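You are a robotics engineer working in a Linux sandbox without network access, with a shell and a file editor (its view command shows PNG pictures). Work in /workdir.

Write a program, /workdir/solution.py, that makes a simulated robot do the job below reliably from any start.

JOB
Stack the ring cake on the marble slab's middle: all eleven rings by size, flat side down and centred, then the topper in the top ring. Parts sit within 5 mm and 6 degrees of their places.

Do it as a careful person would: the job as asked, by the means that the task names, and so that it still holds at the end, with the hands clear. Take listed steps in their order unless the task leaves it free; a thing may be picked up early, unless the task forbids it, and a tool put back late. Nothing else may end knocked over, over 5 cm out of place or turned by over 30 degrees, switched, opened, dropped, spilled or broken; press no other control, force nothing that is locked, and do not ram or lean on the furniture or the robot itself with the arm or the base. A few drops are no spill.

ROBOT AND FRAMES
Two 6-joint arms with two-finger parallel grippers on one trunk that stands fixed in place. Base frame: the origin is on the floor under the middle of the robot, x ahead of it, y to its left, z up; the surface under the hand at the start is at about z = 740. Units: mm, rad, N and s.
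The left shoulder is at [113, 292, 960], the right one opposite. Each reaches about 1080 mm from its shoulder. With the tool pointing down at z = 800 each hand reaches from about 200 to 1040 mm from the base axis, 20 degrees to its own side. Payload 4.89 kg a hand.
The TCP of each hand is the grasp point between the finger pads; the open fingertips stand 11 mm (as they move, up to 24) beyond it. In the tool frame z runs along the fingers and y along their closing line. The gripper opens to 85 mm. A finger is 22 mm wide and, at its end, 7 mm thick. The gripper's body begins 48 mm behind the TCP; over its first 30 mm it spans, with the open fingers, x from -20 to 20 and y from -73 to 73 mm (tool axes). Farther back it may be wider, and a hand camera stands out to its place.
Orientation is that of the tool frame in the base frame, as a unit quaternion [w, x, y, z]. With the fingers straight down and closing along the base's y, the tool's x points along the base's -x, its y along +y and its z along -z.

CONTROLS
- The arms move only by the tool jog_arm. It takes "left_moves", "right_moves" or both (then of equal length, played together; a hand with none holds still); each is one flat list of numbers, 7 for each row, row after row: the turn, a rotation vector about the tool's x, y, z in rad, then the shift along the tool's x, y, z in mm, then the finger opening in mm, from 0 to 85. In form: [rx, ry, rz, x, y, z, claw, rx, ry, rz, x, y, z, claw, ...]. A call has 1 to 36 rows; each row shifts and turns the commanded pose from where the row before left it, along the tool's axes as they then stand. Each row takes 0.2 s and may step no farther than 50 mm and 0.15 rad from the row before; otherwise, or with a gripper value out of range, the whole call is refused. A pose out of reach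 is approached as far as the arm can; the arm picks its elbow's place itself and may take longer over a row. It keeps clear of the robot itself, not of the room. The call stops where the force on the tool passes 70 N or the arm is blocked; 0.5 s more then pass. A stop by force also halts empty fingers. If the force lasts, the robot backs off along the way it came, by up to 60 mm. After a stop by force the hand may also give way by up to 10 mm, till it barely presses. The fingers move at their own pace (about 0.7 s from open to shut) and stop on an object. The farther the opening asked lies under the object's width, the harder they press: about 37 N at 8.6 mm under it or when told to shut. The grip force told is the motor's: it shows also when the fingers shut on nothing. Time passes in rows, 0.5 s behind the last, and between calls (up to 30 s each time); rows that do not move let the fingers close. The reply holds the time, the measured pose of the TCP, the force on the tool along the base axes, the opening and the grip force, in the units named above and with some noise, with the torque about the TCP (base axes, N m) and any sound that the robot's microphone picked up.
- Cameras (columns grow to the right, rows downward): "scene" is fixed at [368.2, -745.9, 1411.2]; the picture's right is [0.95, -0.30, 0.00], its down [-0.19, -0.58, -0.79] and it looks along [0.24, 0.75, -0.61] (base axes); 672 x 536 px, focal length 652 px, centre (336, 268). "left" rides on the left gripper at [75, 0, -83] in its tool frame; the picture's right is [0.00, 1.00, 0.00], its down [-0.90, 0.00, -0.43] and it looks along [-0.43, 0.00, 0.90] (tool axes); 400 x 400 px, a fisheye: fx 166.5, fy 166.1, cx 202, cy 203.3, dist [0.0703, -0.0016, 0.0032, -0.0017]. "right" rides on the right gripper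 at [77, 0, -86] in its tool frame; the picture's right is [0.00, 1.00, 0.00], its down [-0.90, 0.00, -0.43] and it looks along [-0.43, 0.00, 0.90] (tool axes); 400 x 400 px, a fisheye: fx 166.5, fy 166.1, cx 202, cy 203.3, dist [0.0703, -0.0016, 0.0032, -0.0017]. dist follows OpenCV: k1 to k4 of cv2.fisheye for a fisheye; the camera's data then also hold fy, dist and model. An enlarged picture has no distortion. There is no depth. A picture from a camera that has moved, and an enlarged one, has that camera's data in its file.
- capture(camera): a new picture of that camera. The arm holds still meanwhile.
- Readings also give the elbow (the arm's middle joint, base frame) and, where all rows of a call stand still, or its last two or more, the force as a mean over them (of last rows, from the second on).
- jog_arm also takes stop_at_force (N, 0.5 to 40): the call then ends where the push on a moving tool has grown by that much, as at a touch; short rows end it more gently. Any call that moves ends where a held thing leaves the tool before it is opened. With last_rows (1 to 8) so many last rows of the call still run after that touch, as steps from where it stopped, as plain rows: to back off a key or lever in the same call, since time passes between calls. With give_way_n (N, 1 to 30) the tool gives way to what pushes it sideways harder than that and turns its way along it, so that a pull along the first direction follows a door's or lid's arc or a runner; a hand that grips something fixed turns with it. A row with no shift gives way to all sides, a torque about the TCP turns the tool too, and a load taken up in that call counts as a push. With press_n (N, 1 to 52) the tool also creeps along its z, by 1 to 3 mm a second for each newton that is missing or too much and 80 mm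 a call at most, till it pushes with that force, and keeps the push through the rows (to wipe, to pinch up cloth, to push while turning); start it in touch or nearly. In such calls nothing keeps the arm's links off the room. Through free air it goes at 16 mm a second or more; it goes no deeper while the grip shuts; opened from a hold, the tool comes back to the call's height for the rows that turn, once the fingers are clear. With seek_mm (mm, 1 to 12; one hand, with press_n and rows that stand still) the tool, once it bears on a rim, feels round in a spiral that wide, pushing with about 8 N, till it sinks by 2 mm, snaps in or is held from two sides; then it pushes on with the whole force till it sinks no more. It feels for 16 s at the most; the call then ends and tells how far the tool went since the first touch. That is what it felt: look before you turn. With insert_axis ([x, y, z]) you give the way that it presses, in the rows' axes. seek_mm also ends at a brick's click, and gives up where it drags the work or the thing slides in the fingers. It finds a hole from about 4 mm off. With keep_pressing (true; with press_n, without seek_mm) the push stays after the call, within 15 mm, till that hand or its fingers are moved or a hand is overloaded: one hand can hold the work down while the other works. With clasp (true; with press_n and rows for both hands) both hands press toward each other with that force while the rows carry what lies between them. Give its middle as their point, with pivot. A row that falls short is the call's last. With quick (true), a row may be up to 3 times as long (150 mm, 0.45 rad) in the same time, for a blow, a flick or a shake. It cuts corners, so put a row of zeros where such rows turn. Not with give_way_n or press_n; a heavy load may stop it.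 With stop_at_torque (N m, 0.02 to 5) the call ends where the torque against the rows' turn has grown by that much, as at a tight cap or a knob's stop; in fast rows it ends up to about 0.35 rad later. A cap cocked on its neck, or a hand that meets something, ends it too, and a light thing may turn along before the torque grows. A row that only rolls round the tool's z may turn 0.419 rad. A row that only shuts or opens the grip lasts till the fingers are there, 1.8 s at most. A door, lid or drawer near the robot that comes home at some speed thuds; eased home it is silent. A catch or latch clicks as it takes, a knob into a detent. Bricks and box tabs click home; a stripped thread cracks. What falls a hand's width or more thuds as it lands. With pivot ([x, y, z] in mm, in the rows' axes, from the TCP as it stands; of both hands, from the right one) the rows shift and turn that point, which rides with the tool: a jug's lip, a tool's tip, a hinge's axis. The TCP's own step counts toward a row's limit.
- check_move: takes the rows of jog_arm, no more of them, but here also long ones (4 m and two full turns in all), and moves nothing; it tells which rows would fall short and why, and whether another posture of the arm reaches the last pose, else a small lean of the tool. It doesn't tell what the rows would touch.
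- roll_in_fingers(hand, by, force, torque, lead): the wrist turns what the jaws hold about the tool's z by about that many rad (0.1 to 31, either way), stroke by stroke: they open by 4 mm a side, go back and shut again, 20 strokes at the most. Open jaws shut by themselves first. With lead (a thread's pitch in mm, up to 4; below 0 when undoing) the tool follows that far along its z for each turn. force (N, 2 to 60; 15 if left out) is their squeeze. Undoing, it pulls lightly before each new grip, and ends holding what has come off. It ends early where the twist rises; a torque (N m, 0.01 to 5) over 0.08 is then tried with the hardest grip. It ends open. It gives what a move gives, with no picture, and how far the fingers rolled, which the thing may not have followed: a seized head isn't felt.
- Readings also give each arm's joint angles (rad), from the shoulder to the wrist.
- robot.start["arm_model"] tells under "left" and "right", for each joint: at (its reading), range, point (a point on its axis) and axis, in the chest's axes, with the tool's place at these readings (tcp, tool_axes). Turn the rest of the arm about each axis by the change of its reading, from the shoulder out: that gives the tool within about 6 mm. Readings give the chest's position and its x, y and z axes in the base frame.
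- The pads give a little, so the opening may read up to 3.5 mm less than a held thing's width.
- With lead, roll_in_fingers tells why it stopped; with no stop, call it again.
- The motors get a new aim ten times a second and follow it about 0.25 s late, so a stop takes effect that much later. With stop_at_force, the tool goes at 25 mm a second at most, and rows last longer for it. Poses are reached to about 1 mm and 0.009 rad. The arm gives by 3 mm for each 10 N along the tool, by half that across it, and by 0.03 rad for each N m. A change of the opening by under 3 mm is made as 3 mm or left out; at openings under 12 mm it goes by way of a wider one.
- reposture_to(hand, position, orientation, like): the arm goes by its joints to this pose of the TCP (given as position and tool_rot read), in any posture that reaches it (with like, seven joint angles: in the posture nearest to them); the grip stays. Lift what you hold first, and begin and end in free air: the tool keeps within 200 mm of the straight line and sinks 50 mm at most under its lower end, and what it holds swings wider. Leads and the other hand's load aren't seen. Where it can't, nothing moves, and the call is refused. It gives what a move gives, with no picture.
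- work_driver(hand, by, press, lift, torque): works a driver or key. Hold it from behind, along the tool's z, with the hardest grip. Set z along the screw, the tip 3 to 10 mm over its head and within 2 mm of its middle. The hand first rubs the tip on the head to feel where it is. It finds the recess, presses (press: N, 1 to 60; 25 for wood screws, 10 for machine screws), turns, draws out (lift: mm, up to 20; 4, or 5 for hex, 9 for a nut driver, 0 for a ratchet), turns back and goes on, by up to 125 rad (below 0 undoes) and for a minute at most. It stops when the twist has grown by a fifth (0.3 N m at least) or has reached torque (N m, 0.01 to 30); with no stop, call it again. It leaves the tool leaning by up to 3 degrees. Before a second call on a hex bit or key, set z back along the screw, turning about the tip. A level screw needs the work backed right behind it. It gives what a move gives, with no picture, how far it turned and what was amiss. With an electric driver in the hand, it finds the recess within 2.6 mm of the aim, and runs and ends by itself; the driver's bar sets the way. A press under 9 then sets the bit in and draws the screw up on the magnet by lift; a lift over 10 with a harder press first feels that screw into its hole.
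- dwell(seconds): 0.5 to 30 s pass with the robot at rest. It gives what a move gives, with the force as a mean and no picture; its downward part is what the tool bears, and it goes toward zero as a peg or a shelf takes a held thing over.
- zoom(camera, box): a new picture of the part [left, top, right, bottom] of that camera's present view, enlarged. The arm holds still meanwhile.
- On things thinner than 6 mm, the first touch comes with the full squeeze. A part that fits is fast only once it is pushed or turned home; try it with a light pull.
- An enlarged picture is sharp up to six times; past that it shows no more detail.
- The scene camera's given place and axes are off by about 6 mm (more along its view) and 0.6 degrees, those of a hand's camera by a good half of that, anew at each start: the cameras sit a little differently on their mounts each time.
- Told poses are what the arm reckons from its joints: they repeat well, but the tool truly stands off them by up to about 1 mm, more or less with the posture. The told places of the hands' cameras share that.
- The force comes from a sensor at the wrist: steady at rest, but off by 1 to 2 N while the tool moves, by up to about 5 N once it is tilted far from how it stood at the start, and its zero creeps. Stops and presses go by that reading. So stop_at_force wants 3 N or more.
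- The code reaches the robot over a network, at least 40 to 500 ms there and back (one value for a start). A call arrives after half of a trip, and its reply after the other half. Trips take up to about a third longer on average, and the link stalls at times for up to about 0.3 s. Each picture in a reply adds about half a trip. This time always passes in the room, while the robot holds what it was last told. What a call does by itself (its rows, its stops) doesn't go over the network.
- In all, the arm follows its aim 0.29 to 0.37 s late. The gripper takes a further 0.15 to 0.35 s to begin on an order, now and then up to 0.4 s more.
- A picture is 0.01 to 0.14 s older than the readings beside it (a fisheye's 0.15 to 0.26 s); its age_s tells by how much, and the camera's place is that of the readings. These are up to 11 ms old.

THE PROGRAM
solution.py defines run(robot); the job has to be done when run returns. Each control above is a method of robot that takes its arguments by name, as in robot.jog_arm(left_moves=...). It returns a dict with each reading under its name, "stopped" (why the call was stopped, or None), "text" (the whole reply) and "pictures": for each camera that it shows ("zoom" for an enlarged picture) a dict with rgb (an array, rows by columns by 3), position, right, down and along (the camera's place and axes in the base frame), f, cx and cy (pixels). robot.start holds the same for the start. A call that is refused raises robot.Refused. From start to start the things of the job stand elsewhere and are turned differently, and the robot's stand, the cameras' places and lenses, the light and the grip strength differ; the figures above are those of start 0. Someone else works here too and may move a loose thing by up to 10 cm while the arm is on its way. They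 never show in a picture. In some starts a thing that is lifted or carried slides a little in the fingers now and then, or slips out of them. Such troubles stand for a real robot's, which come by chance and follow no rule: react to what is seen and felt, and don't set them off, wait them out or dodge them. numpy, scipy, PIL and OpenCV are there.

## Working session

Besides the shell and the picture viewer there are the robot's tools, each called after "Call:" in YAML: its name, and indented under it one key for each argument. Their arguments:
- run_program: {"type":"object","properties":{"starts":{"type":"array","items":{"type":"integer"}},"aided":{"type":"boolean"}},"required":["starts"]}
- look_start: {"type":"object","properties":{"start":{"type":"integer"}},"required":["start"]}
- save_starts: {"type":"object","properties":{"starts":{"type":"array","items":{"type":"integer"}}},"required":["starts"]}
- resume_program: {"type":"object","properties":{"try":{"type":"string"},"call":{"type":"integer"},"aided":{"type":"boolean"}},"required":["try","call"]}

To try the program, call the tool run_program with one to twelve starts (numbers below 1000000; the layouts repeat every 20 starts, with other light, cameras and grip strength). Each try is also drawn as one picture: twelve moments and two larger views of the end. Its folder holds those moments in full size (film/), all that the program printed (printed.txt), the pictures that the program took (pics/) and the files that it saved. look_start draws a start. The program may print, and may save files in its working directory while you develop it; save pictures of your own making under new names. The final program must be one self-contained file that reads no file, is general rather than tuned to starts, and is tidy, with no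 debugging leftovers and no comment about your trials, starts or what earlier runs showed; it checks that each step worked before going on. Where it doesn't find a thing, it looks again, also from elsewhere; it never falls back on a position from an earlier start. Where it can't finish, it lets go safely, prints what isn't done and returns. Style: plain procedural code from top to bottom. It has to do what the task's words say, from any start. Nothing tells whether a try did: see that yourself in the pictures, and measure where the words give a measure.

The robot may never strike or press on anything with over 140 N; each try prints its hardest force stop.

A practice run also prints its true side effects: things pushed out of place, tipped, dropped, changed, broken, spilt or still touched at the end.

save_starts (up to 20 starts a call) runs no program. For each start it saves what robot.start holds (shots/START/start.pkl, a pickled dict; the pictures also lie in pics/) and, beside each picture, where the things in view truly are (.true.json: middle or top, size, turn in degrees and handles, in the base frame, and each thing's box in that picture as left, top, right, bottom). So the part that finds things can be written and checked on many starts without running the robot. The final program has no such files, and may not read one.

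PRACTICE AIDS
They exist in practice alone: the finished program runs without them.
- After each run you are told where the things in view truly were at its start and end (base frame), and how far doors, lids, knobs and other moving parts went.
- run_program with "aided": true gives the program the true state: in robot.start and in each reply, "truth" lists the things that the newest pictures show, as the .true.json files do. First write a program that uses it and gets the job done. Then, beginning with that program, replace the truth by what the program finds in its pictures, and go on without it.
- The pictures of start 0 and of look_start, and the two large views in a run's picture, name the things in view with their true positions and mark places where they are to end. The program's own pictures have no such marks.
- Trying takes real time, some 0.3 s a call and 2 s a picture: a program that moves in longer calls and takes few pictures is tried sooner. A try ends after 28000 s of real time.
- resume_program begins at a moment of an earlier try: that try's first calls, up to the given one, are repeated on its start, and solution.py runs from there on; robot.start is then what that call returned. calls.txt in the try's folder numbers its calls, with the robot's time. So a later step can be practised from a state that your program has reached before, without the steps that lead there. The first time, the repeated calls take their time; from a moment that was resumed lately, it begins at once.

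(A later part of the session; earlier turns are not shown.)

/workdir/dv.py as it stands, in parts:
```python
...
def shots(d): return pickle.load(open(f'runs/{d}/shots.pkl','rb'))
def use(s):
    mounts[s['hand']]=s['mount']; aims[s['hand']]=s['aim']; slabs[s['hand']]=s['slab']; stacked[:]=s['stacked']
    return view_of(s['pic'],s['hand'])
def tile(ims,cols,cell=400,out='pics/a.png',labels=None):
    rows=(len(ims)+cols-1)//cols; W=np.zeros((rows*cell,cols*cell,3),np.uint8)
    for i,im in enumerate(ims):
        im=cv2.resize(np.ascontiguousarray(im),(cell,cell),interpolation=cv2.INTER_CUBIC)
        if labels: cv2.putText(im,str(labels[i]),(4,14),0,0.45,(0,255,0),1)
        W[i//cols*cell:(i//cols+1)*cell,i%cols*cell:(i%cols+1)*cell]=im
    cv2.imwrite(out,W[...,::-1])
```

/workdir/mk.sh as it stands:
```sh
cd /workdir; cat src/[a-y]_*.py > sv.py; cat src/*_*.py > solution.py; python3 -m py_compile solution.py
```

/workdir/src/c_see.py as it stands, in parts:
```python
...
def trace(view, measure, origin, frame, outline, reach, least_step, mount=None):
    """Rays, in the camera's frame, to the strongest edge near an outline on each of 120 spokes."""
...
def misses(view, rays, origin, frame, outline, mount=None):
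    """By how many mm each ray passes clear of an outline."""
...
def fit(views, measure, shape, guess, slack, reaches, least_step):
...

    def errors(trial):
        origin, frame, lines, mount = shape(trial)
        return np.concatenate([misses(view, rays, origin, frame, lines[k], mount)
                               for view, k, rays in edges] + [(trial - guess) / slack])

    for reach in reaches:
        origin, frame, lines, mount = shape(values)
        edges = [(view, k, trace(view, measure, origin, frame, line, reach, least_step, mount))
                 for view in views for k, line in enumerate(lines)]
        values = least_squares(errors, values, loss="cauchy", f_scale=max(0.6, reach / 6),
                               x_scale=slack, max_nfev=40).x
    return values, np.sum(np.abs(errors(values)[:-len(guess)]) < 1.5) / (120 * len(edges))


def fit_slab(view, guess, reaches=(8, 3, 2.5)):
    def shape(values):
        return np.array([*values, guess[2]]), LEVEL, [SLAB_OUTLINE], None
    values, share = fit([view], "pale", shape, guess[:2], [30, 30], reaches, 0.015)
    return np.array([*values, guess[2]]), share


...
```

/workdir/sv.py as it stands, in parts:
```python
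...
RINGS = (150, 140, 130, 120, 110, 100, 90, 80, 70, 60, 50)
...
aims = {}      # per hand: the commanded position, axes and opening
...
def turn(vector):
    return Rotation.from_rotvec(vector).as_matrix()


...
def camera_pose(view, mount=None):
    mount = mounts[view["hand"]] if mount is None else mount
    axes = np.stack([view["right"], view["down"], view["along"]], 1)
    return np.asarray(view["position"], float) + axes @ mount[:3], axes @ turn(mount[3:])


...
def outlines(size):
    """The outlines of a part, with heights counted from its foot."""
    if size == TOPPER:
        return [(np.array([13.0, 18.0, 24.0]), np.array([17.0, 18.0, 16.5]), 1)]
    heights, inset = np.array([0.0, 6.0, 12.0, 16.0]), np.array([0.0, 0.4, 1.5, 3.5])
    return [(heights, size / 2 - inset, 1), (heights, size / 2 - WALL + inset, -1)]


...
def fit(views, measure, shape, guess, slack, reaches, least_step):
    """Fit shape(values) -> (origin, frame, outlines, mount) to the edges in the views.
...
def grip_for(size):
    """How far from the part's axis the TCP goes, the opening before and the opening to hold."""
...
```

```bash
cd /workdir; cat src/d_job.py src/z_dev.py; cat dv.py
```

```text
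# ---------------------------------------------------------------- finding things

def find_slab(robot, hand):
    """Look for the slab from several places. Returns the middle of its top, or None."""
    for spot in ((600, 0), (750, 0), (450, 0), (600, 200), (600, -200)):
        view = look_down(robot, hand, spot, max(1080, stack_top() + 220))
        score, x, y = circles(view, "pale", SLAB_TOP, [(SLAB_RADIUS, 1)], 0.05)[0]
        if score > 0.42:
            return np.array([x, y, SLAB_TOP])
    return None


def calibrate(robot, hand):
    """Find the slab, and from three views of its edge how the camera sits on the hand."""
    make_room(robot, hand)
    for _ in range(3):
        middle = find_slab(robot, hand)
        if middle is None:
            continue
        views = [look_down(robot, hand, middle, height, half, yaw)
                 for height, half, yaw in ((960, 95, 1.3), (1080, 75, 0.0), (960, 95, -1.3))]

        def shape(values):
            return np.array([*values[6:], SLAB_TOP]), LEVEL, [SLAB_OUTLINE], values[:6]
        values, share = fit(views, "pale", shape, [0] * 6 + [*middle[:2]],
                            [8] * 3 + [0.012] * 3 + [30] * 2, (25, 10, 4, 2.5), 0.015)
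        log(hand, 'calib', values, 'share', share)
        if share > 0.75:
            mounts[hand], slabs[hand] = values[:6], np.array([*values[6:], SLAB_TOP])
            return True
    return False


def is_on_stack(hand, spot):
    return bool(stacked) and np.linalg.norm(spot[:2] - slabs[hand][:2]) < 60


def sightings(view, size):
    """Where a survey view seems to show this part, the likeliest place first."""
    found = []
    for score, x, y in candidates(view, size):
        if score > 0.3:
            foot, wider, share = fit_part(view, size, (x, y, SHEET_FLOOR))
            if size == TOPPER:
                found.append((score, np.array([x, y, SHEET_FLOOR])))
            elif abs(wider) < 6 and share > 0.4:
                found.append((share - abs(wider) / 20, foot))
    return [foot for _, foot in sorted(found, key=lambda item: -item[0])
            if not is_on_stack(view["hand"], foot)]


def hand_for(spot):
    return "left" if spot[1] > slabs["left"][1] else "right"


def survey(robot, hand, ahead=40, aside=290):
    make_room(robot, hand)
    spot = slabs[hand][:2] + (ahead, SIDE[hand] * aside)
    surveys[hand] = look_down(robot, hand, spot, 1080)


def inspect(robot, size, spot):
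    """Look at a part from straight above. Returns the hand, its foot and the view, or None."""
    hand = hand_for(spot)
    make_room(robot, hand)
    view = look_down(robot, hand, spot, 960, 80)
    foot, wider, share = fit_part(view, size, spot)
    log('  inspect', size, hand, foot, 'wider %.1f share %.2f' % (wider, share), err(size, foot))
    if share > 0.6 and (size == TOPPER or abs(wider) < 3.5):
        return hand, foot, view
    return None


def locate(robot, size):
    """Find a loose part, first where the surveys showed it, then by looking around anew."""
    for hand, place in ((None, None), ("left", (40, 290)), ("right", (40, 290)),
                        ("left", (-120, 200)), ("right", (-120, 200)),
                        ("left", (150, 400)), ("right", (150, 400))):
        if hand:
            survey(robot, hand, *place)
        for view in [surveys[hand]] if hand else surveys.values():
            for spot in sightings(view, size)[:2]:
                found = inspect(robot, size, spot)
                if found:
                    return found
    return None


# ---------------------------------------------------------------- gripping

def grip_for(size):
    """How far from the part's axis the TCP goes, the opening before and the opening to hold."""
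    if size == TOPPER:
        return 0.0, 50.0, 34.0
    if size <= 70:
        return 0.0, size + 14.0, size * 0.88
    hole = size / 2 - WALL
    width = size / 2 - np.sqrt(hole ** 2 - 11 ** 2)
    return size / 2 - width / 2, width + 9, PINCH[size]


def axes_along(direction):
    """Fingers down and closing along this direction, with the camera on the robot's side."""
    return pointing_down(np.arctan2(direction[1], direction[0]) % np.pi - np.pi / 2)


def free_direction(view, size, foot):
    """The direction from the part's axis in which the fingers have the clearest floor."""
    hand = view["hand"]
    offset, opening, _ = grip_for(size)
    angles = np.radians(np.arange(0, 360, 5))
    outward = np.stack([np.cos(angles), np.sin(angles), 0 * angles], 1)
    across = np.cross(UP, outward)
    depth, side = (grid.ravel() for grid in np.meshgrid(np.arange(0, 27, 2), np.arange(-18, 19, 3)))
    weight = np.tile(np.where((depth < 17) & (np.abs(side) < 14), 1.0, 0.3), 2)
    along = np.concatenate([offset + opening / 2 + depth, offset - opening / 2 - depth])
    points = foot + along[:, None] * outward[:, None] + np.tile(side, 2)[:, None] * across[:, None]
    eye, axes = camera_pose(view)
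    clutter = 0
    for measure, scale in (("warm", 0.1), ("light", 1.0)):
        seen = sample(view, measure, (points - eye) @ axes)
        clutter += np.nan_to_num(np.minimum(np.abs(seen - np.nanmedian(seen)) / scale, 1), nan=0.3)
    cost = clutter @ weight / weight.sum() + 0.02 * SIDE[hand] * outward[:, 1]
    return outward[cost.argmin()]


def pick(robot, hand, size, foot, view):
    """Take a part up. Returns where its foot then lies in the tool's frame, or None."""
    offset, opening, closed = grip_for(size)
    outward = free_direction(view, size, foot)
    axes = axes_along(outward)
    height = 43 if size == TOPPER else RING_HEIGHT
    hover = foot + offset * outward + (height + 12 + tip_reach(opening)) * UP
    if move(robot, hand, way_to(hand, hover, axes, opening) + pause(3)):
        return None
    seen, wider, share = fit_part(snap(robot, hand, tag='last'), size, foot, (6, 3, 2))
    log('  last', 'dir %.0f' % np.degrees(np.arctan2(outward[1], outward[0])), phase(size, outward), seen - foot, 'wider %.1f share %.2f' % (wider, share), err(size, seen))
    if share < 0.3 or np.linalg.norm(seen - foot) > 5:
        return None
    spot = foot + offset * outward
    if size == TOPPER:
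        position = spot + 34 * UP
        move(robot, hand, [leg(position, step=10)], stop_at_force=4)
        floor = foot[2]
    else:
        move(robot, hand, [leg(spot + (RING_HEIGHT + 3 + tip_reach(opening)) * UP)])
        floor = touch_down(robot, hand, RING_HEIGHT + 12)
        log('  floor', floor, readings['stopped'], readings[hand + '_ft_force'])
        if floor is None or floor > foot[2] + 3:
            return None
        position = np.array([*spot[:2], floor + 0.2 + tip_reach(closed)])
    stopped = move(robot, hand, [leg(position), leg(opening=opening - 6), leg(opening=closed),
                                 leg(position + 4 * UP), leg(position + 45 * UP, step=10)] + pause(2))
    log('  lifted', stopped, wf(hand))
    if stopped or readings[hand + "_finger_force"] < 1.5:
        return None
    return axes.T @ (np.array([*foot[:2], floor]) - position)


def place(robot, hand, size, held):
    position, axes, _ = aims[hand]
    snap(robot, hand, tag='held')
    log('  held', inhand(hand, size), 'expected', held)
    seat = slabs[hand] + (RING_HEIGHT * len(stacked) - (PEG if size == TOPPER else 0)) * UP
    goal = seat - axes @ held
    above = goal + 30 * UP
    stopped = move(robot, hand, [leg([*position[:2], max(position[2], above[2])], step=25),
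                                 leg(above, step=25)] + pause(3))
    snap(robot, hand, tag='over')
    log('  over', stopped, wf(hand), inhand(hand, size), off(size))
    if stopped:
        return False
    stopped = move(robot, hand, [leg(goal + 8 * UP, step=11), leg(goal + 1.5 * UP, step=3.3), leg(),
                                 leg(opening=grip_for(size)[1]), leg(), leg(goal + 50 * UP, step=12)])
    log('  placed', stopped, wf(hand))
    stacked.append(size)
    look_down(robot, hand, slabs[hand], stack_top() + 170, 95)
    log('  result', off(size))
    return True


def run(robot):
    readings.update(robot.start)
    for hand in SIDE:
        aims[hand] = (*measured_pose(hand), 85.0)
        mounts[hand] = np.zeros(6)
    for hand in ("right", "left"):
        if not calibrate(robot, hand):
            return
        move(robot, hand, way_to(hand, slabs[hand] + 28 * UP, pointing_down(), 26))
        log('slab touch', touch_down(robot, hand, 12))
        survey(robot, hand)
    for size in RINGS + (TOPPER,):
        log('==', size)
        for _ in range(3):
            found = locate(robot, size)
            if not found:
                return
            hand, foot, view = found
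            held = pick(robot, hand, size, foot, view)
            if held is not None and place(robot, hand, size, held):
                break
            snap(robot, hand, tag='lost'); log('  LOST', TRUTH.get(size))
            move(robot, hand, [leg(opening=grip_for(size)[1])])
        else:
            return
    for hand in SIDE:
        park(robot, hand)


# ================================================================ development only
import pickle
np.set_printoptions(precision=1, suppress=True, linewidth=200)
LOG = open('log.txt', 'w'); TRUTH = {}; SHOTS = []
def log(*a): print(*[('%.2f' % v if isinstance(v, float) else v) for v in a], file=LOG, flush=True)
def learn(reply):
    for t in reply.get('truth', []):
        if t['name'] == 'cake ring': TRUTH[int(np.ceil(max(t['size'][:2]) / 10 - 0.15) * 10)] = t
        elif t['name'].startswith('choc'): TRUTH[TOPPER] = t
        else: TRUTH[t['name'].split()[0]] = t
def err(size, foot):
    return 'err %s' % (foot[:2] - TRUTH[size]['centre'][:2]) if size in TRUTH else ''
def phase(size, u):
    return 'ph %.0f' % ((np.degrees(np.arctan2(u[1], u[0])) - TRUTH[size]['yaw'] + 11.25) % 22.5 - 11.25) if size in TRUTH else ''
def wf(h): return 'w%s F%s' % (readings[h + '_gripper_width'], readings[h + '_finger_force'])
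def inhand(h, size):
    if size not in TRUTH: return ''
    t = TRUTH[size]; p, R, _ = aims[h]
    return 'true %s tilt %s size %s' % (R.T @ (t['centre'] - p), t['tilt'], t['size'])
def off(size):
    if size not in TRUTH: return ''
    t = TRUTH[size]
    return 'off %s z %s tilt %s' % (np.subtract(t['centre'][:2], TRUTH['marble']['centre'][:2]), t['foot_top_z'], t['tilt'])
class Spy:
    def __init__(self, robot): self.robot = robot
    def __getattr__(self, name):
        thing = getattr(self.robot, name)
        if name not in ('capture', 'zoom'): return thing
        def call(**kw):
            reply = thing(**kw); learn(reply); return reply
        return call
_snap = snap
def snap(robot, hand, half=None, tag=''):
    import inspect as I
    view = _snap(robot, hand, half)
    SHOTS.append(dict(tag=tag or '/'.join(f.function for f in I.stack()[1:3]), hand=hand, pic={k: v for k, v in view.items() if k not in ('warm', 'pale', 'cocoa', 'light')},
                      aim=aims[hand], pose=measured_pose(hand), mount=mounts[hand], slab=slabs.get(hand), stacked=list(stacked), truth=dict(TRUTH),
                      w=readings[hand + '_gripper_width'], F=readings[hand + '_finger_force']))
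    return view
_run = run
def run(robot):
    learn(robot.start)
    try: _run(Spy(robot))
    finally:
        log('clock', readings['clock'], 'pictures', len(SHOTS))
        pickle.dump(SHOTS, open('shots.pkl', 'wb'))
import pickle,numpy as np,cv2
import sv
from sv import *
np.set_printoptions(precision=1,suppress=True,linewidth=200)
def shots(d): return pickle.load(open(f'runs/{d}/shots.pkl','rb'))
def use(s):
    mounts[s['hand']]=s['mount']; aims[s['hand']]=s['aim']; slabs[s['hand']]=s['slab']; stacked[:]=s['stacked']
    return view_of(s['pic'],s['hand'])
def tile(ims,cols,cell=400,out='pics/a.png',labels=None):
    rows=(len(ims)+cols-1)//cols; W=np.zeros((rows*cell,cols*cell,3),np.uint8)
    for i,im in enumerate(ims):
        im=cv2.resize(np.ascontiguousarray(im),(cell,cell),interpolation=cv2.INTER_CUBIC)
        if labels: cv2.putText(im,str(labels[i]),(4,14),0,0.45,(0,255,0),1)
        W[i//cols*cell:(i//cols+1)*cell,i%cols*cell:(i%cols+1)*cell]=im
    cv2.imwrite(out,W[...,::-1])
```

```bash
cd /workdir; cat > t8.py <<'E'
from dv import *
S=shots('018_start1')
H=[s for s in S if s['tag'] in('held','over')]
print(len(H))
tile([s['pic']['rgb'] for s in H[:12]],4,400,labels=[(s['tag'],len(s['stacked'])) for s in H[:12]])
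E
python3 t8.py; cat probe_common.py probe5.py | head -120; cat runs/018_start1/log.txt | head -60
```

```text
20


def oval(view, size, guess, u):
    B = np.stack([u, np.cross(UP, u), UP], 1)
    def shape(v):
        lines = [(h, r + s * v[4], s) for h, r, s in outlines(size)]
        return np.array([v[0], v[1], 744]), B @ np.diag([v[2], v[3], 1]), lines, None
    v, sh = fit([view], 'warm', shape, [*guess[:2], 1, 1, 0], [30, 30, .2, .2, 2], (9, 6, 3, 2), 0.03)
    return 'oval %.3f sh %.2f' % (v[2] / v[3], sh)
def clear(d, u):
    c = np.array(TRUTH[d]['centre'][:2]); f = c + u[:2] * (d / 2 + 12)
    cl = min([np.linalg.norm(f - t['centre'][:2]) - t['size'][0] / 2 for k, t in TRUTH.items() if isinstance(k, int) and k != d and np.linalg.norm(c - t['centre'][:2]) > 20] + [40])
    for k in ('grey', 'black'):
        t = TRUTH[k]; y = np.radians(t['yaw']); q = f - t['centre'][:2]; q = np.array([q @ [np.cos(y), np.sin(y)], q @ [-np.sin(y), np.cos(y)]])
        m = np.min(np.array(t['size'][:2]) / 2 - np.abs(q))
        if m > -40: cl = min(cl, m - 4)
    return cl
def strain(view, size, guess):
    def shape(v):
        lines = [(h, r + s * v[5], s) for h, r, s in outlines(size)]
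        return np.array([v[0], v[1], 744]), np.array([[v[2] + v[3], v[4], 0], [v[4], v[2] - v[3], 0], [0, 0, 1]]), lines, None
    v, sh = fit([view], 'warm', shape, [*guess[:2], 1, 0, 0, 0], [30, 30, .2, .2, .2, 2], (9, 6, 3, 2), 0.03)
    return 200 * v[3:5]
rng = np.random.default_rng()
def closing(variant, p, opening, closed):
    if variant == 0: return [leg(p), leg(opening=opening - 6), leg(opening=closed), leg(p + 4 * UP), leg(p + 35 * UP, step=10)]
    if variant == 1: return [leg(p), leg(opening=opening - 6), leg(p + 0.2 * UP, opening=closed), leg(p + 0.5 * UP), leg(p + 1.5 * UP), leg(p + 4 * UP), leg(p + 35 * UP, step=10)]
def trial(robot, hand, d, variant, closed, s0):
    t = TRUTH[d]; foot = np.array([*t['centre'][:2], 744.])
    if t['tilt'] > 1: return None
    for _ in range(200):
        a = rng.uniform(0, 2 * np.pi); u = np.array([np.cos(a), np.sin(a), 0])
        if clear(d, u) > 19 and (hand == 'right' or u[1] < 0.4): break
    else: return None
    ph = abs((np.degrees(a) - t['yaw'] + 11.25) % 22.5 - 11.25)
    offset, opening, _ = grip_for(d)
    axes = axes_along(u); spot = foot + offset * u
    move(robot, hand, [leg(spot + (40 + tip_reach(opening)) * UP, axes, opening, 50), leg(), leg()])
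    snap(robot, hand)
    if np.linalg.norm(TRUTH[d]['centre'][:2] - foot[:2]) > 2: return strain(look_down(robot, hand, TRUTH[d]['centre'], 960, 80), d, TRUTH[d]['centre'])
    move(robot, hand, [leg(spot + (4 + tip_reach(opening)) * UP, step=12)])
    floor = touch_down(robot, hand, 10)
    p = np.array([*spot[:2], floor + 0.4 + tip_reach(closed)])
    st = move(robot, hand, closing(variant, p, opening, closed))
    o = '%d V%d cmd %.1f ph %.0f: %s%s' % (d, variant, closed, ph, wf(hand), ' STOP' if st else '')
    readings.update(robot.dwell(seconds=2)); o += '|' + wf(hand)
    snap(robot, hand); t = TRUTH[d]; o += ' tilt %d dz %d' % (t['tilt'], t['centre'][2] - 752)
    if t['centre'][2] > 757 and readings[hand + '_finger_force'] > 1:
        move(robot, hand, [leg(p + 8 * UP, step=11), leg(p + 2 * UP, step=3.3), leg(), leg(opening=opening), leg(), leg(p + 50 * UP, step=12)])
    else: o += ' LOST'; move(robot, hand, [leg(opening=opening)])
    v = look_down(robot, hand, foot, 960, 80); t = TRUTH[d]; s = strain(v, d, t['centre'])
    log(o, 'moved %.0f' % np.linalg.norm(t['centre'][:2] - foot[:2]), 'dent %.1f' % np.linalg.norm(s - s0), 'z', t['centre'][2])
    SHOTS.clear()
    return s
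def run(robot):
    learn(robot.start); robot = Spy(robot); readings.update(robot.start)
    for hand in SIDE:
        aims[hand] = (*measured_pose(hand), 85.0); mounts[hand] = np.zeros(6)
    for hand, ds in (('right', (140, 120, 110, 90)), ('left', (150, 130, 100, 80))):
        make_room(robot, hand); look_down(robot, hand, (680, SIDE[hand] * 290), 1080)
        for d in ds:
            first = s = strain(look_down(robot, hand, TRUTH[d]['centre'], 960, 80), d, TRUTH[d]['centre'])
            for n in range(8):
                s = trial(robot, hand, d, VARIANTS[(n + d // 10) % len(VARIANTS)], CMD(d), s)
                if s is None or np.linalg.norm(s - first) > 4.5: break
VARIANTS = (0, 1)
def CMD(d): return 12.0 if d >= 110 else 12.5
right calib [ -2.4  -1.4   6.1   0.    0.    0.  624.8  20. ] share 1.00
slab touch 757.27
left calib [  0.8  -3.    3.5  -0.   -0.   -0.  712.5  31.7] share 1.00
slab touch 758.97
== 150
  inspect 150 left [746.6 375.9 744. ] wider 1.3 share 1.00 err [0.6 0.9]
  last dir 160 ph 2 [0.7 0.2 0. ] wider 1.1 share 0.75 err [1.3 1.1]
  floor 744.77 stopped in row 12 (left hand): the force on the tool changed by as much as was asked; the commanded pose now lies on the row's line, as far along as the tool got [1.0, -0.1, 1.3]
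  lifted None w13.3 F10.1
  held true [  1.1 -66.3  18. ] tilt 1 size [150.0, 150.0, 16.0] expected [  0.  -66.5  24.3]
  over None w12.6 F6.6 true [ -0.5 -66.8  20.3] tilt 2 size [150.0, 150.0, 16.0] off [2. 1.] z [781.0, 804.0] tilt 2
  placed None w26.3 F0.1
  result off [2. 1.] z [758.0, 774.0] tilt 0
== 140
  inspect 140 right [ 746.1 -320.8  744. ] wider -0.1 share 0.94 err [-1.9  0.2]
  last dir -140 ph 0 [ 1.4 -0.3  0. ] wider 0.6 share 0.60 err [-0.4 -0.1]
  floor 743.48 stopped in row 12 (right hand): the force on the tool changed by as much as was asked; the commanded pose now lies on the row's line, as far along as the tool got [0.1, 0.1, 1.4]
  lifted None w13.3 F8.9
  held true [-0.9 61.9 16.8] tilt 1 size [140.0, 140.0, 16.0] expected [-0.  61.4 24.3]
  over None w12.9 F6.4 true [ 0.  63.  17.3] tilt 1 size [140.0, 140.0, 16.0] off [-85. -10.] z [802.0, 820.0] tilt 1
  placed None w26.3 F0.1
  result off [-79.  -7.] z [730.0, 814.0] tilt 21
== 130
  inspect 130 left [622.8 245.7 744. ] wider 1.3 share 1.00 err [0.8 0.7]
  last dir -145 ph 0 [1.  0.8 0. ] wider 1.1 share 0.74 err [1.8 1.5]
  floor 744.59 stopped in row 12 (left hand): the force on the tool changed by as much as was asked; the commanded pose now lies on the row's line, as far along as the tool got [-0.2, 0.2, 0.6]
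  lifted None w13.7 F9.3
  held true [-1.2 56.1 17.9] tilt 0 size [130.0, 130.0, 16.0] expected [-0.  56.4 24.3]
  over None w13.7 F5.8 true [-1.1 55.  18.3] tilt 1 size [130.0, 130.0, 16.0] off [ 1. -1.] z [817.0, 835.0] tilt 1
  placed None w25.9 F0.0
  result off [-8.  4.] z [746.0, 834.0] tilt 24
== 120
  inspect 120 right [ 615.9 -180.7  744. ] wider 0.2 share 0.90 err [-2.1  0.3]
  last dir 45 ph -8 [-0.1  0.2  0. ] wider 0.3 share 0.70 err [-2.1  0.5]
  floor 743.59 stopped in row 12 (right hand): the force on the tool changed by as much as was asked; the commanded pose now lies on the row's line, as far along as the tool got [-0.2, 0.1, 0.9]
  lifted None w13.3 F7.4
  held true [  0.5 -52.2  17. ] tilt 1 size [120.0, 120.0, 16.0] expected [ -0.  -51.3  24.3]
  over None w13.3 F7.0 true [  0.6 -50.5  16.3] tilt 1 size [120.0, 120.0, 16.0] off [-86. -10.] z [835.0, 854.0] tilt 1
  placed None w26.3 F0.1
  result off [-94.  -7.] z [730.0, 850.0] tilt 51
== 110
  inspect 110 right [ 762.3 -170.8  744. ] wider -0.0 share 0.87 err [-1.7  0.2]
  last dir 40 ph -8 [-0.1  0.6  0. ] wider 0.3 share 0.72 err [-1.8  0.7]
  floor 743.10 stopped in row 13 (right hand): the force on the tool changed by as much as was asked; the commanded pose now lies on the row's line, as far along as the tool got [-0.3, 0.3, 1.5]
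  lifted None w13.7 F7.1
  held true [  0.5 -45.9  16.4] tilt 1 size [110.0, 110.0, 16.0] expected [  0.  -46.2  24.3]
  over None w13.7 F5.5 true [ -0.1 -46.1  16.3] tilt 1 size [110.0, 110.0, 16.0] off [-86. -11.] z [851.0, 869.0] tilt 1
  placed None w27.4 F0.1
  result off [-126.   -7.] z [741.0, 850.0] tilt 39
== 100
  inspect 100 left [770.5 225.8 744. ] wider 1.1 share 0.99 err [0.5 0.8]
  last dir -150 ph 10 [0.8 0.7 0. ] wider 0.9 share 0.83 err [1.3 1.5]
  floor 744.62 stopped in row 11 (left hand): the force on the tool changed by as much as was asked; the commanded pose now lies on the row's line, as far along as the tool got [-0.1, -0.1, -0.1]
  lifted None w14.1 F3.3
  held true [-0.3 40.3 17.8] tilt 1 size [100.0, 100.0, 16.0] expected [ 0.  41.1 24.3]
  over None w14.1 F3.8 true [-0.3 40.3 18.3] tilt 1 size [100.0, 100.0, 16.0] off [1. 0.] z [865.0, 884.0] tilt 1
  placed None w26.6 F0.0
  result off [-11.   4.] z [754.0, 814.0] tilt 23
== 90
  inspect 90 right [ 611.1 -354.7  744. ] wider -0.0 share 0.85 err [-1.9  0.3]
```

View /workdir/pics/a.png

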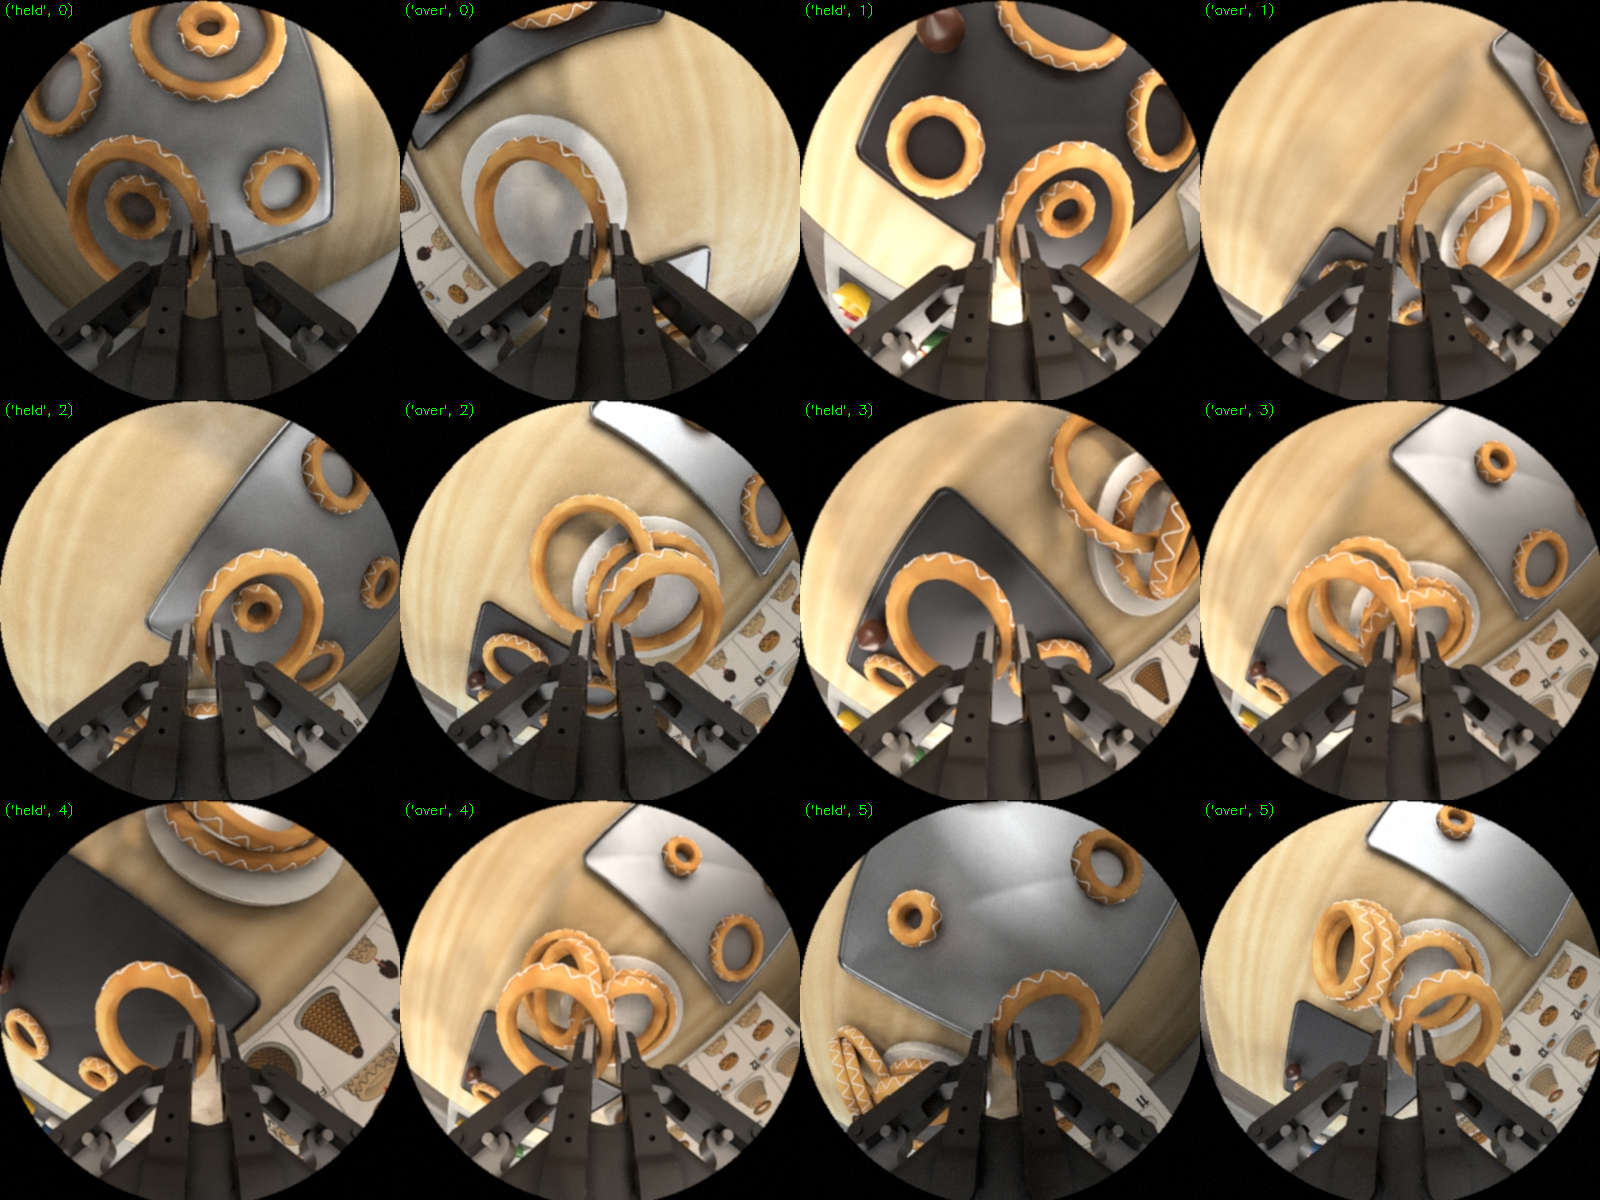

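```bash
cd /workdir; cat > t8.py <<'E'
from dv import *
def fit_held(view,size,hand,held,reaches=(12,8,4,2.5)):
    position,axes,_=aims[hand]
    position,axes=view['pose']
    pivot=np.array([0,0,held[2]-8])
    def shape(v):
        frame=turn(v[3:6])@np.diag([v[7],v[6],-1])
        origin=pivot+[v[0],0,v[1]]+frame@np.array([held[0],held[1],-8])
        lines=[(h,r+s*v[2],s) for h,r,s in outlines(size)]
        return position+axes@origin,axes@frame,lines,None
    v,sh=fit([view],'warm',shape,[0,0,0,0,0,0,0.8,1],[3,3,1,0.3,0.2,0.1,0.1,0.05],reaches,0.03)
    return v,sh,shape(v)
def proj(view,pts):
    eye,axes=camera_pose(view); x,y,z=((pts-eye)@axes).T
    r=np.hypot(x,y); a=np.arctan2(r,z); b=a*np.polyval([*view["dist"][::-1],1],a**2)/r
    return np.stack([view['cx']-.5+view['f']*b*x,view['cy']-.5+view['fy']*b*y],1)
if __name__=='__main__':
  S=shots('018_start1'); ims=[]
  np.set_printoptions(precision=2)
  for s in S:
    if s['tag']!='held': continue
    size=RINGS[len(s['stacked'])]; v=use(s); v['pose']=s['pose']
    p,R=s['pose']; t=s['truth'][size]; true=R.T@(t['centre']-p)
    held=np.array([0,np.sign(true[1])*grip_for(size)[0],24.3])
    val,sh,(o,F,lines,_)=fit_held(v,size,s['hand'],held)
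    print(size,s['w'],val,'%.2f'%sh,'true',true,t['tilt'])
    im=cv2.resize(np.array(s['pic']['rgb']),None,fx=2,fy=2,interpolation=cv2.INTER_CUBIC)
    a=np.linspace(0,2*np.pi,60)
    for h,r,_ in lines:
        for k in(0,3):
            for q in proj(v,o+np.stack([r[k]*np.cos(a),r[k]*np.sin(a),h[k]+0*a],1)@F.T): cv2.circle(im,tuple(np.int32(q*2+1)),1,(0,255,0) if k else (0,0,255),-1)
    ims.append(im[200:700,150:650] )
  tile(ims,4,400)
E
python3 t8.py
```

```text
150 13.3 [-12.2    6.91  -1.21  -0.01   0.05   0.09   0.83   1.11] 0.65 true [  1.29 -66.36  17.78] 1
140 13.3 [-0.52 -1.64  0.71 -0.    0.01 -0.07  0.76  0.97] 0.57 true [-0.72 61.96 16.44] 1
130 13.7 [-0.39  0.54 -0.79 -0.01  0.04 -0.01  0.79  1.01] 0.63 true [-0.43 55.98 17.6 ] 0
120 13.3 [ 1.55 -0.43  0.01 -0.04  0.03  0.01  0.84  1.02] 0.61 true [  1.1  -51.58  17.22] 1
110 13.7 [  8.57 -12.13  -0.38  -0.05   0.01   0.02   0.76   0.9 ] 0.64 true [  0.4  -46.5   16.35] 1
100 14.1 [-2.92  5.23 -1.01  0.03  0.03  0.01  0.91  1.08] 0.72 true [-0.8  40.24 17.98] 1
90 14.4 [-4.16 -0.39 -0.51 -0.07  0.07  0.05  0.88  1.11] 0.64 true [ -0.73 -35.32  17.04] 0
80 14.8 [-3.74 -0.04 -1.34 -0.03  0.04  0.12  0.87  1.06] 0.74 true [  0.74 -31.31  16.55] 0
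70 62.5 [-9.12  6.16 -0.83 -0.05  0.04  0.16  1.02  1.17] 0.90 true [-0.63 -0.37 12.6 ] 0
60 51.1 [-3.23 -0.54 -0.29  0.03  0.09 -0.08  0.9   1.15] 0.85 true [-1.01  0.37 12.7 ] 0
```

View /workdir/pics/a.png

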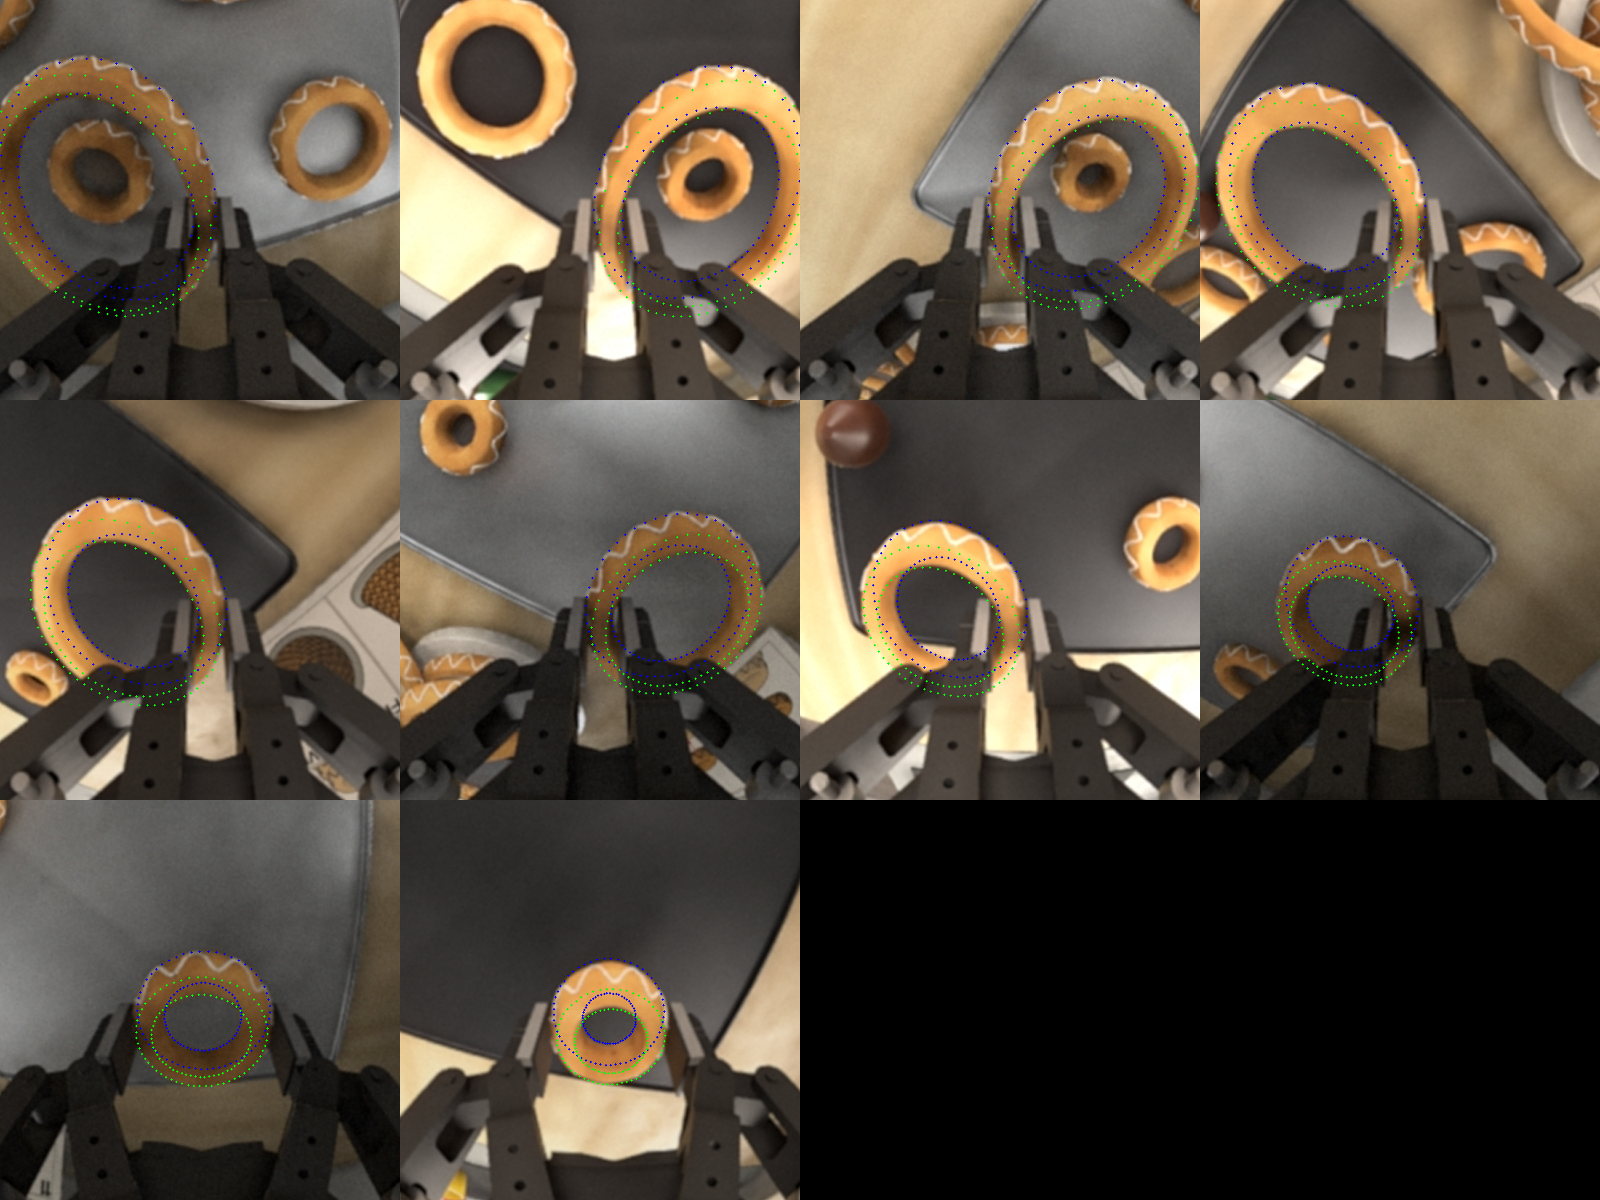

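```bash
cd /workdir; python3 - <<'E'
s=open('src/c_see.py').read()
a=s.index('    def errors(trial):'); b=s.index('def fit_slab')
s=s[:a]+'''    def errors(trial):
        origin, frame, lines, mount = shape(trial)
        return np.concatenate([misses(view, rays, origin, frame, lines[k], mount)
                               for view, k, rays in edges])

    def softened(trial, scale):
        miss = errors(trial)
        miss = np.sign(miss) * scale * np.sqrt(np.log1p((miss / scale) ** 2))
        return np.concatenate([miss, (trial - guess) / slack])

    for reach in reaches:
        origin, frame, lines, mount = shape(values)
        edges = [(view, k, trace(view, measure, origin, frame, line, reach, least_step, mount))
                 for view in views for k, line in enumerate(lines)]
        values = least_squares(softened, values, args=(max(0.6, reach / 6),), x_scale=slack,
                               max_nfev=40).x
    return values, np.sum(np.abs(errors(values)) < 1.5) / (120 * len(edges))


'''+s[b:]
open('src/c_see.py','w').write(s)
E
sh mk.sh; sed -i 's/\[3,3,1,0.3,0.2,0.1,0.1,0.05\]/[1.5,0.3,0.5,0.2,0.05,0.02,0.1,0.003]/' t8.py; time python3 t8.py
```

```text
150 13.3 [-0.85  0.09 -1.09  0.02  0.02  0.02  0.76  1.  ] 0.59 true [  1.29 -66.36  17.78] 1
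140 13.3 [-0.47  0.08  0.14 -0.04  0.03 -0.02  0.74  1.  ] 0.55 true [-0.72 61.96 16.44] 1
130 13.7 [ 0.35  0.01 -0.64 -0.    0.02 -0.    0.8   1.  ] 0.60 true [-0.43 55.98 17.6 ] 0
120 13.3 [ 2.07 -0.06  0.15 -0.05  0.01  0.    0.85  1.  ] 0.64 true [  1.1  -51.58  17.22] 1
110 13.7 [ 1.15 -0.01  0.36 -0.03  0.01  0.01  0.84  1.  ] 0.67 true [  0.4  -46.5   16.35] 1
100 14.1 [ 0.78 -0.03 -0.99  0.04 -0.01  0.    0.88  1.  ] 0.69 true [-0.8  40.24 17.98] 1
90 14.4 [-0.18 -0.07  0.05 -0.05  0.    0.    0.88  1.  ] 0.60 true [ -0.73 -35.32  17.04] 0
80 14.8 [ 0.98  0.01 -0.86  0.03 -0.01  0.    0.84  1.  ] 0.70 true [  0.74 -31.31  16.55] 0
70 62.5 [-3.36 -0.09 -0.86 -0.03 -0.05  0.    0.97  1.  ] 0.87 true [-0.63 -0.37 12.6 ] 0
60 51.1 [-3.28 -0.14  0.03  0.02 -0.04  0.    0.9   1.  ] 0.78 true [-1.01  0.37 12.7 ] 0
real	0m1.290s
user	0m1.369s
sys	0m0.101s
```

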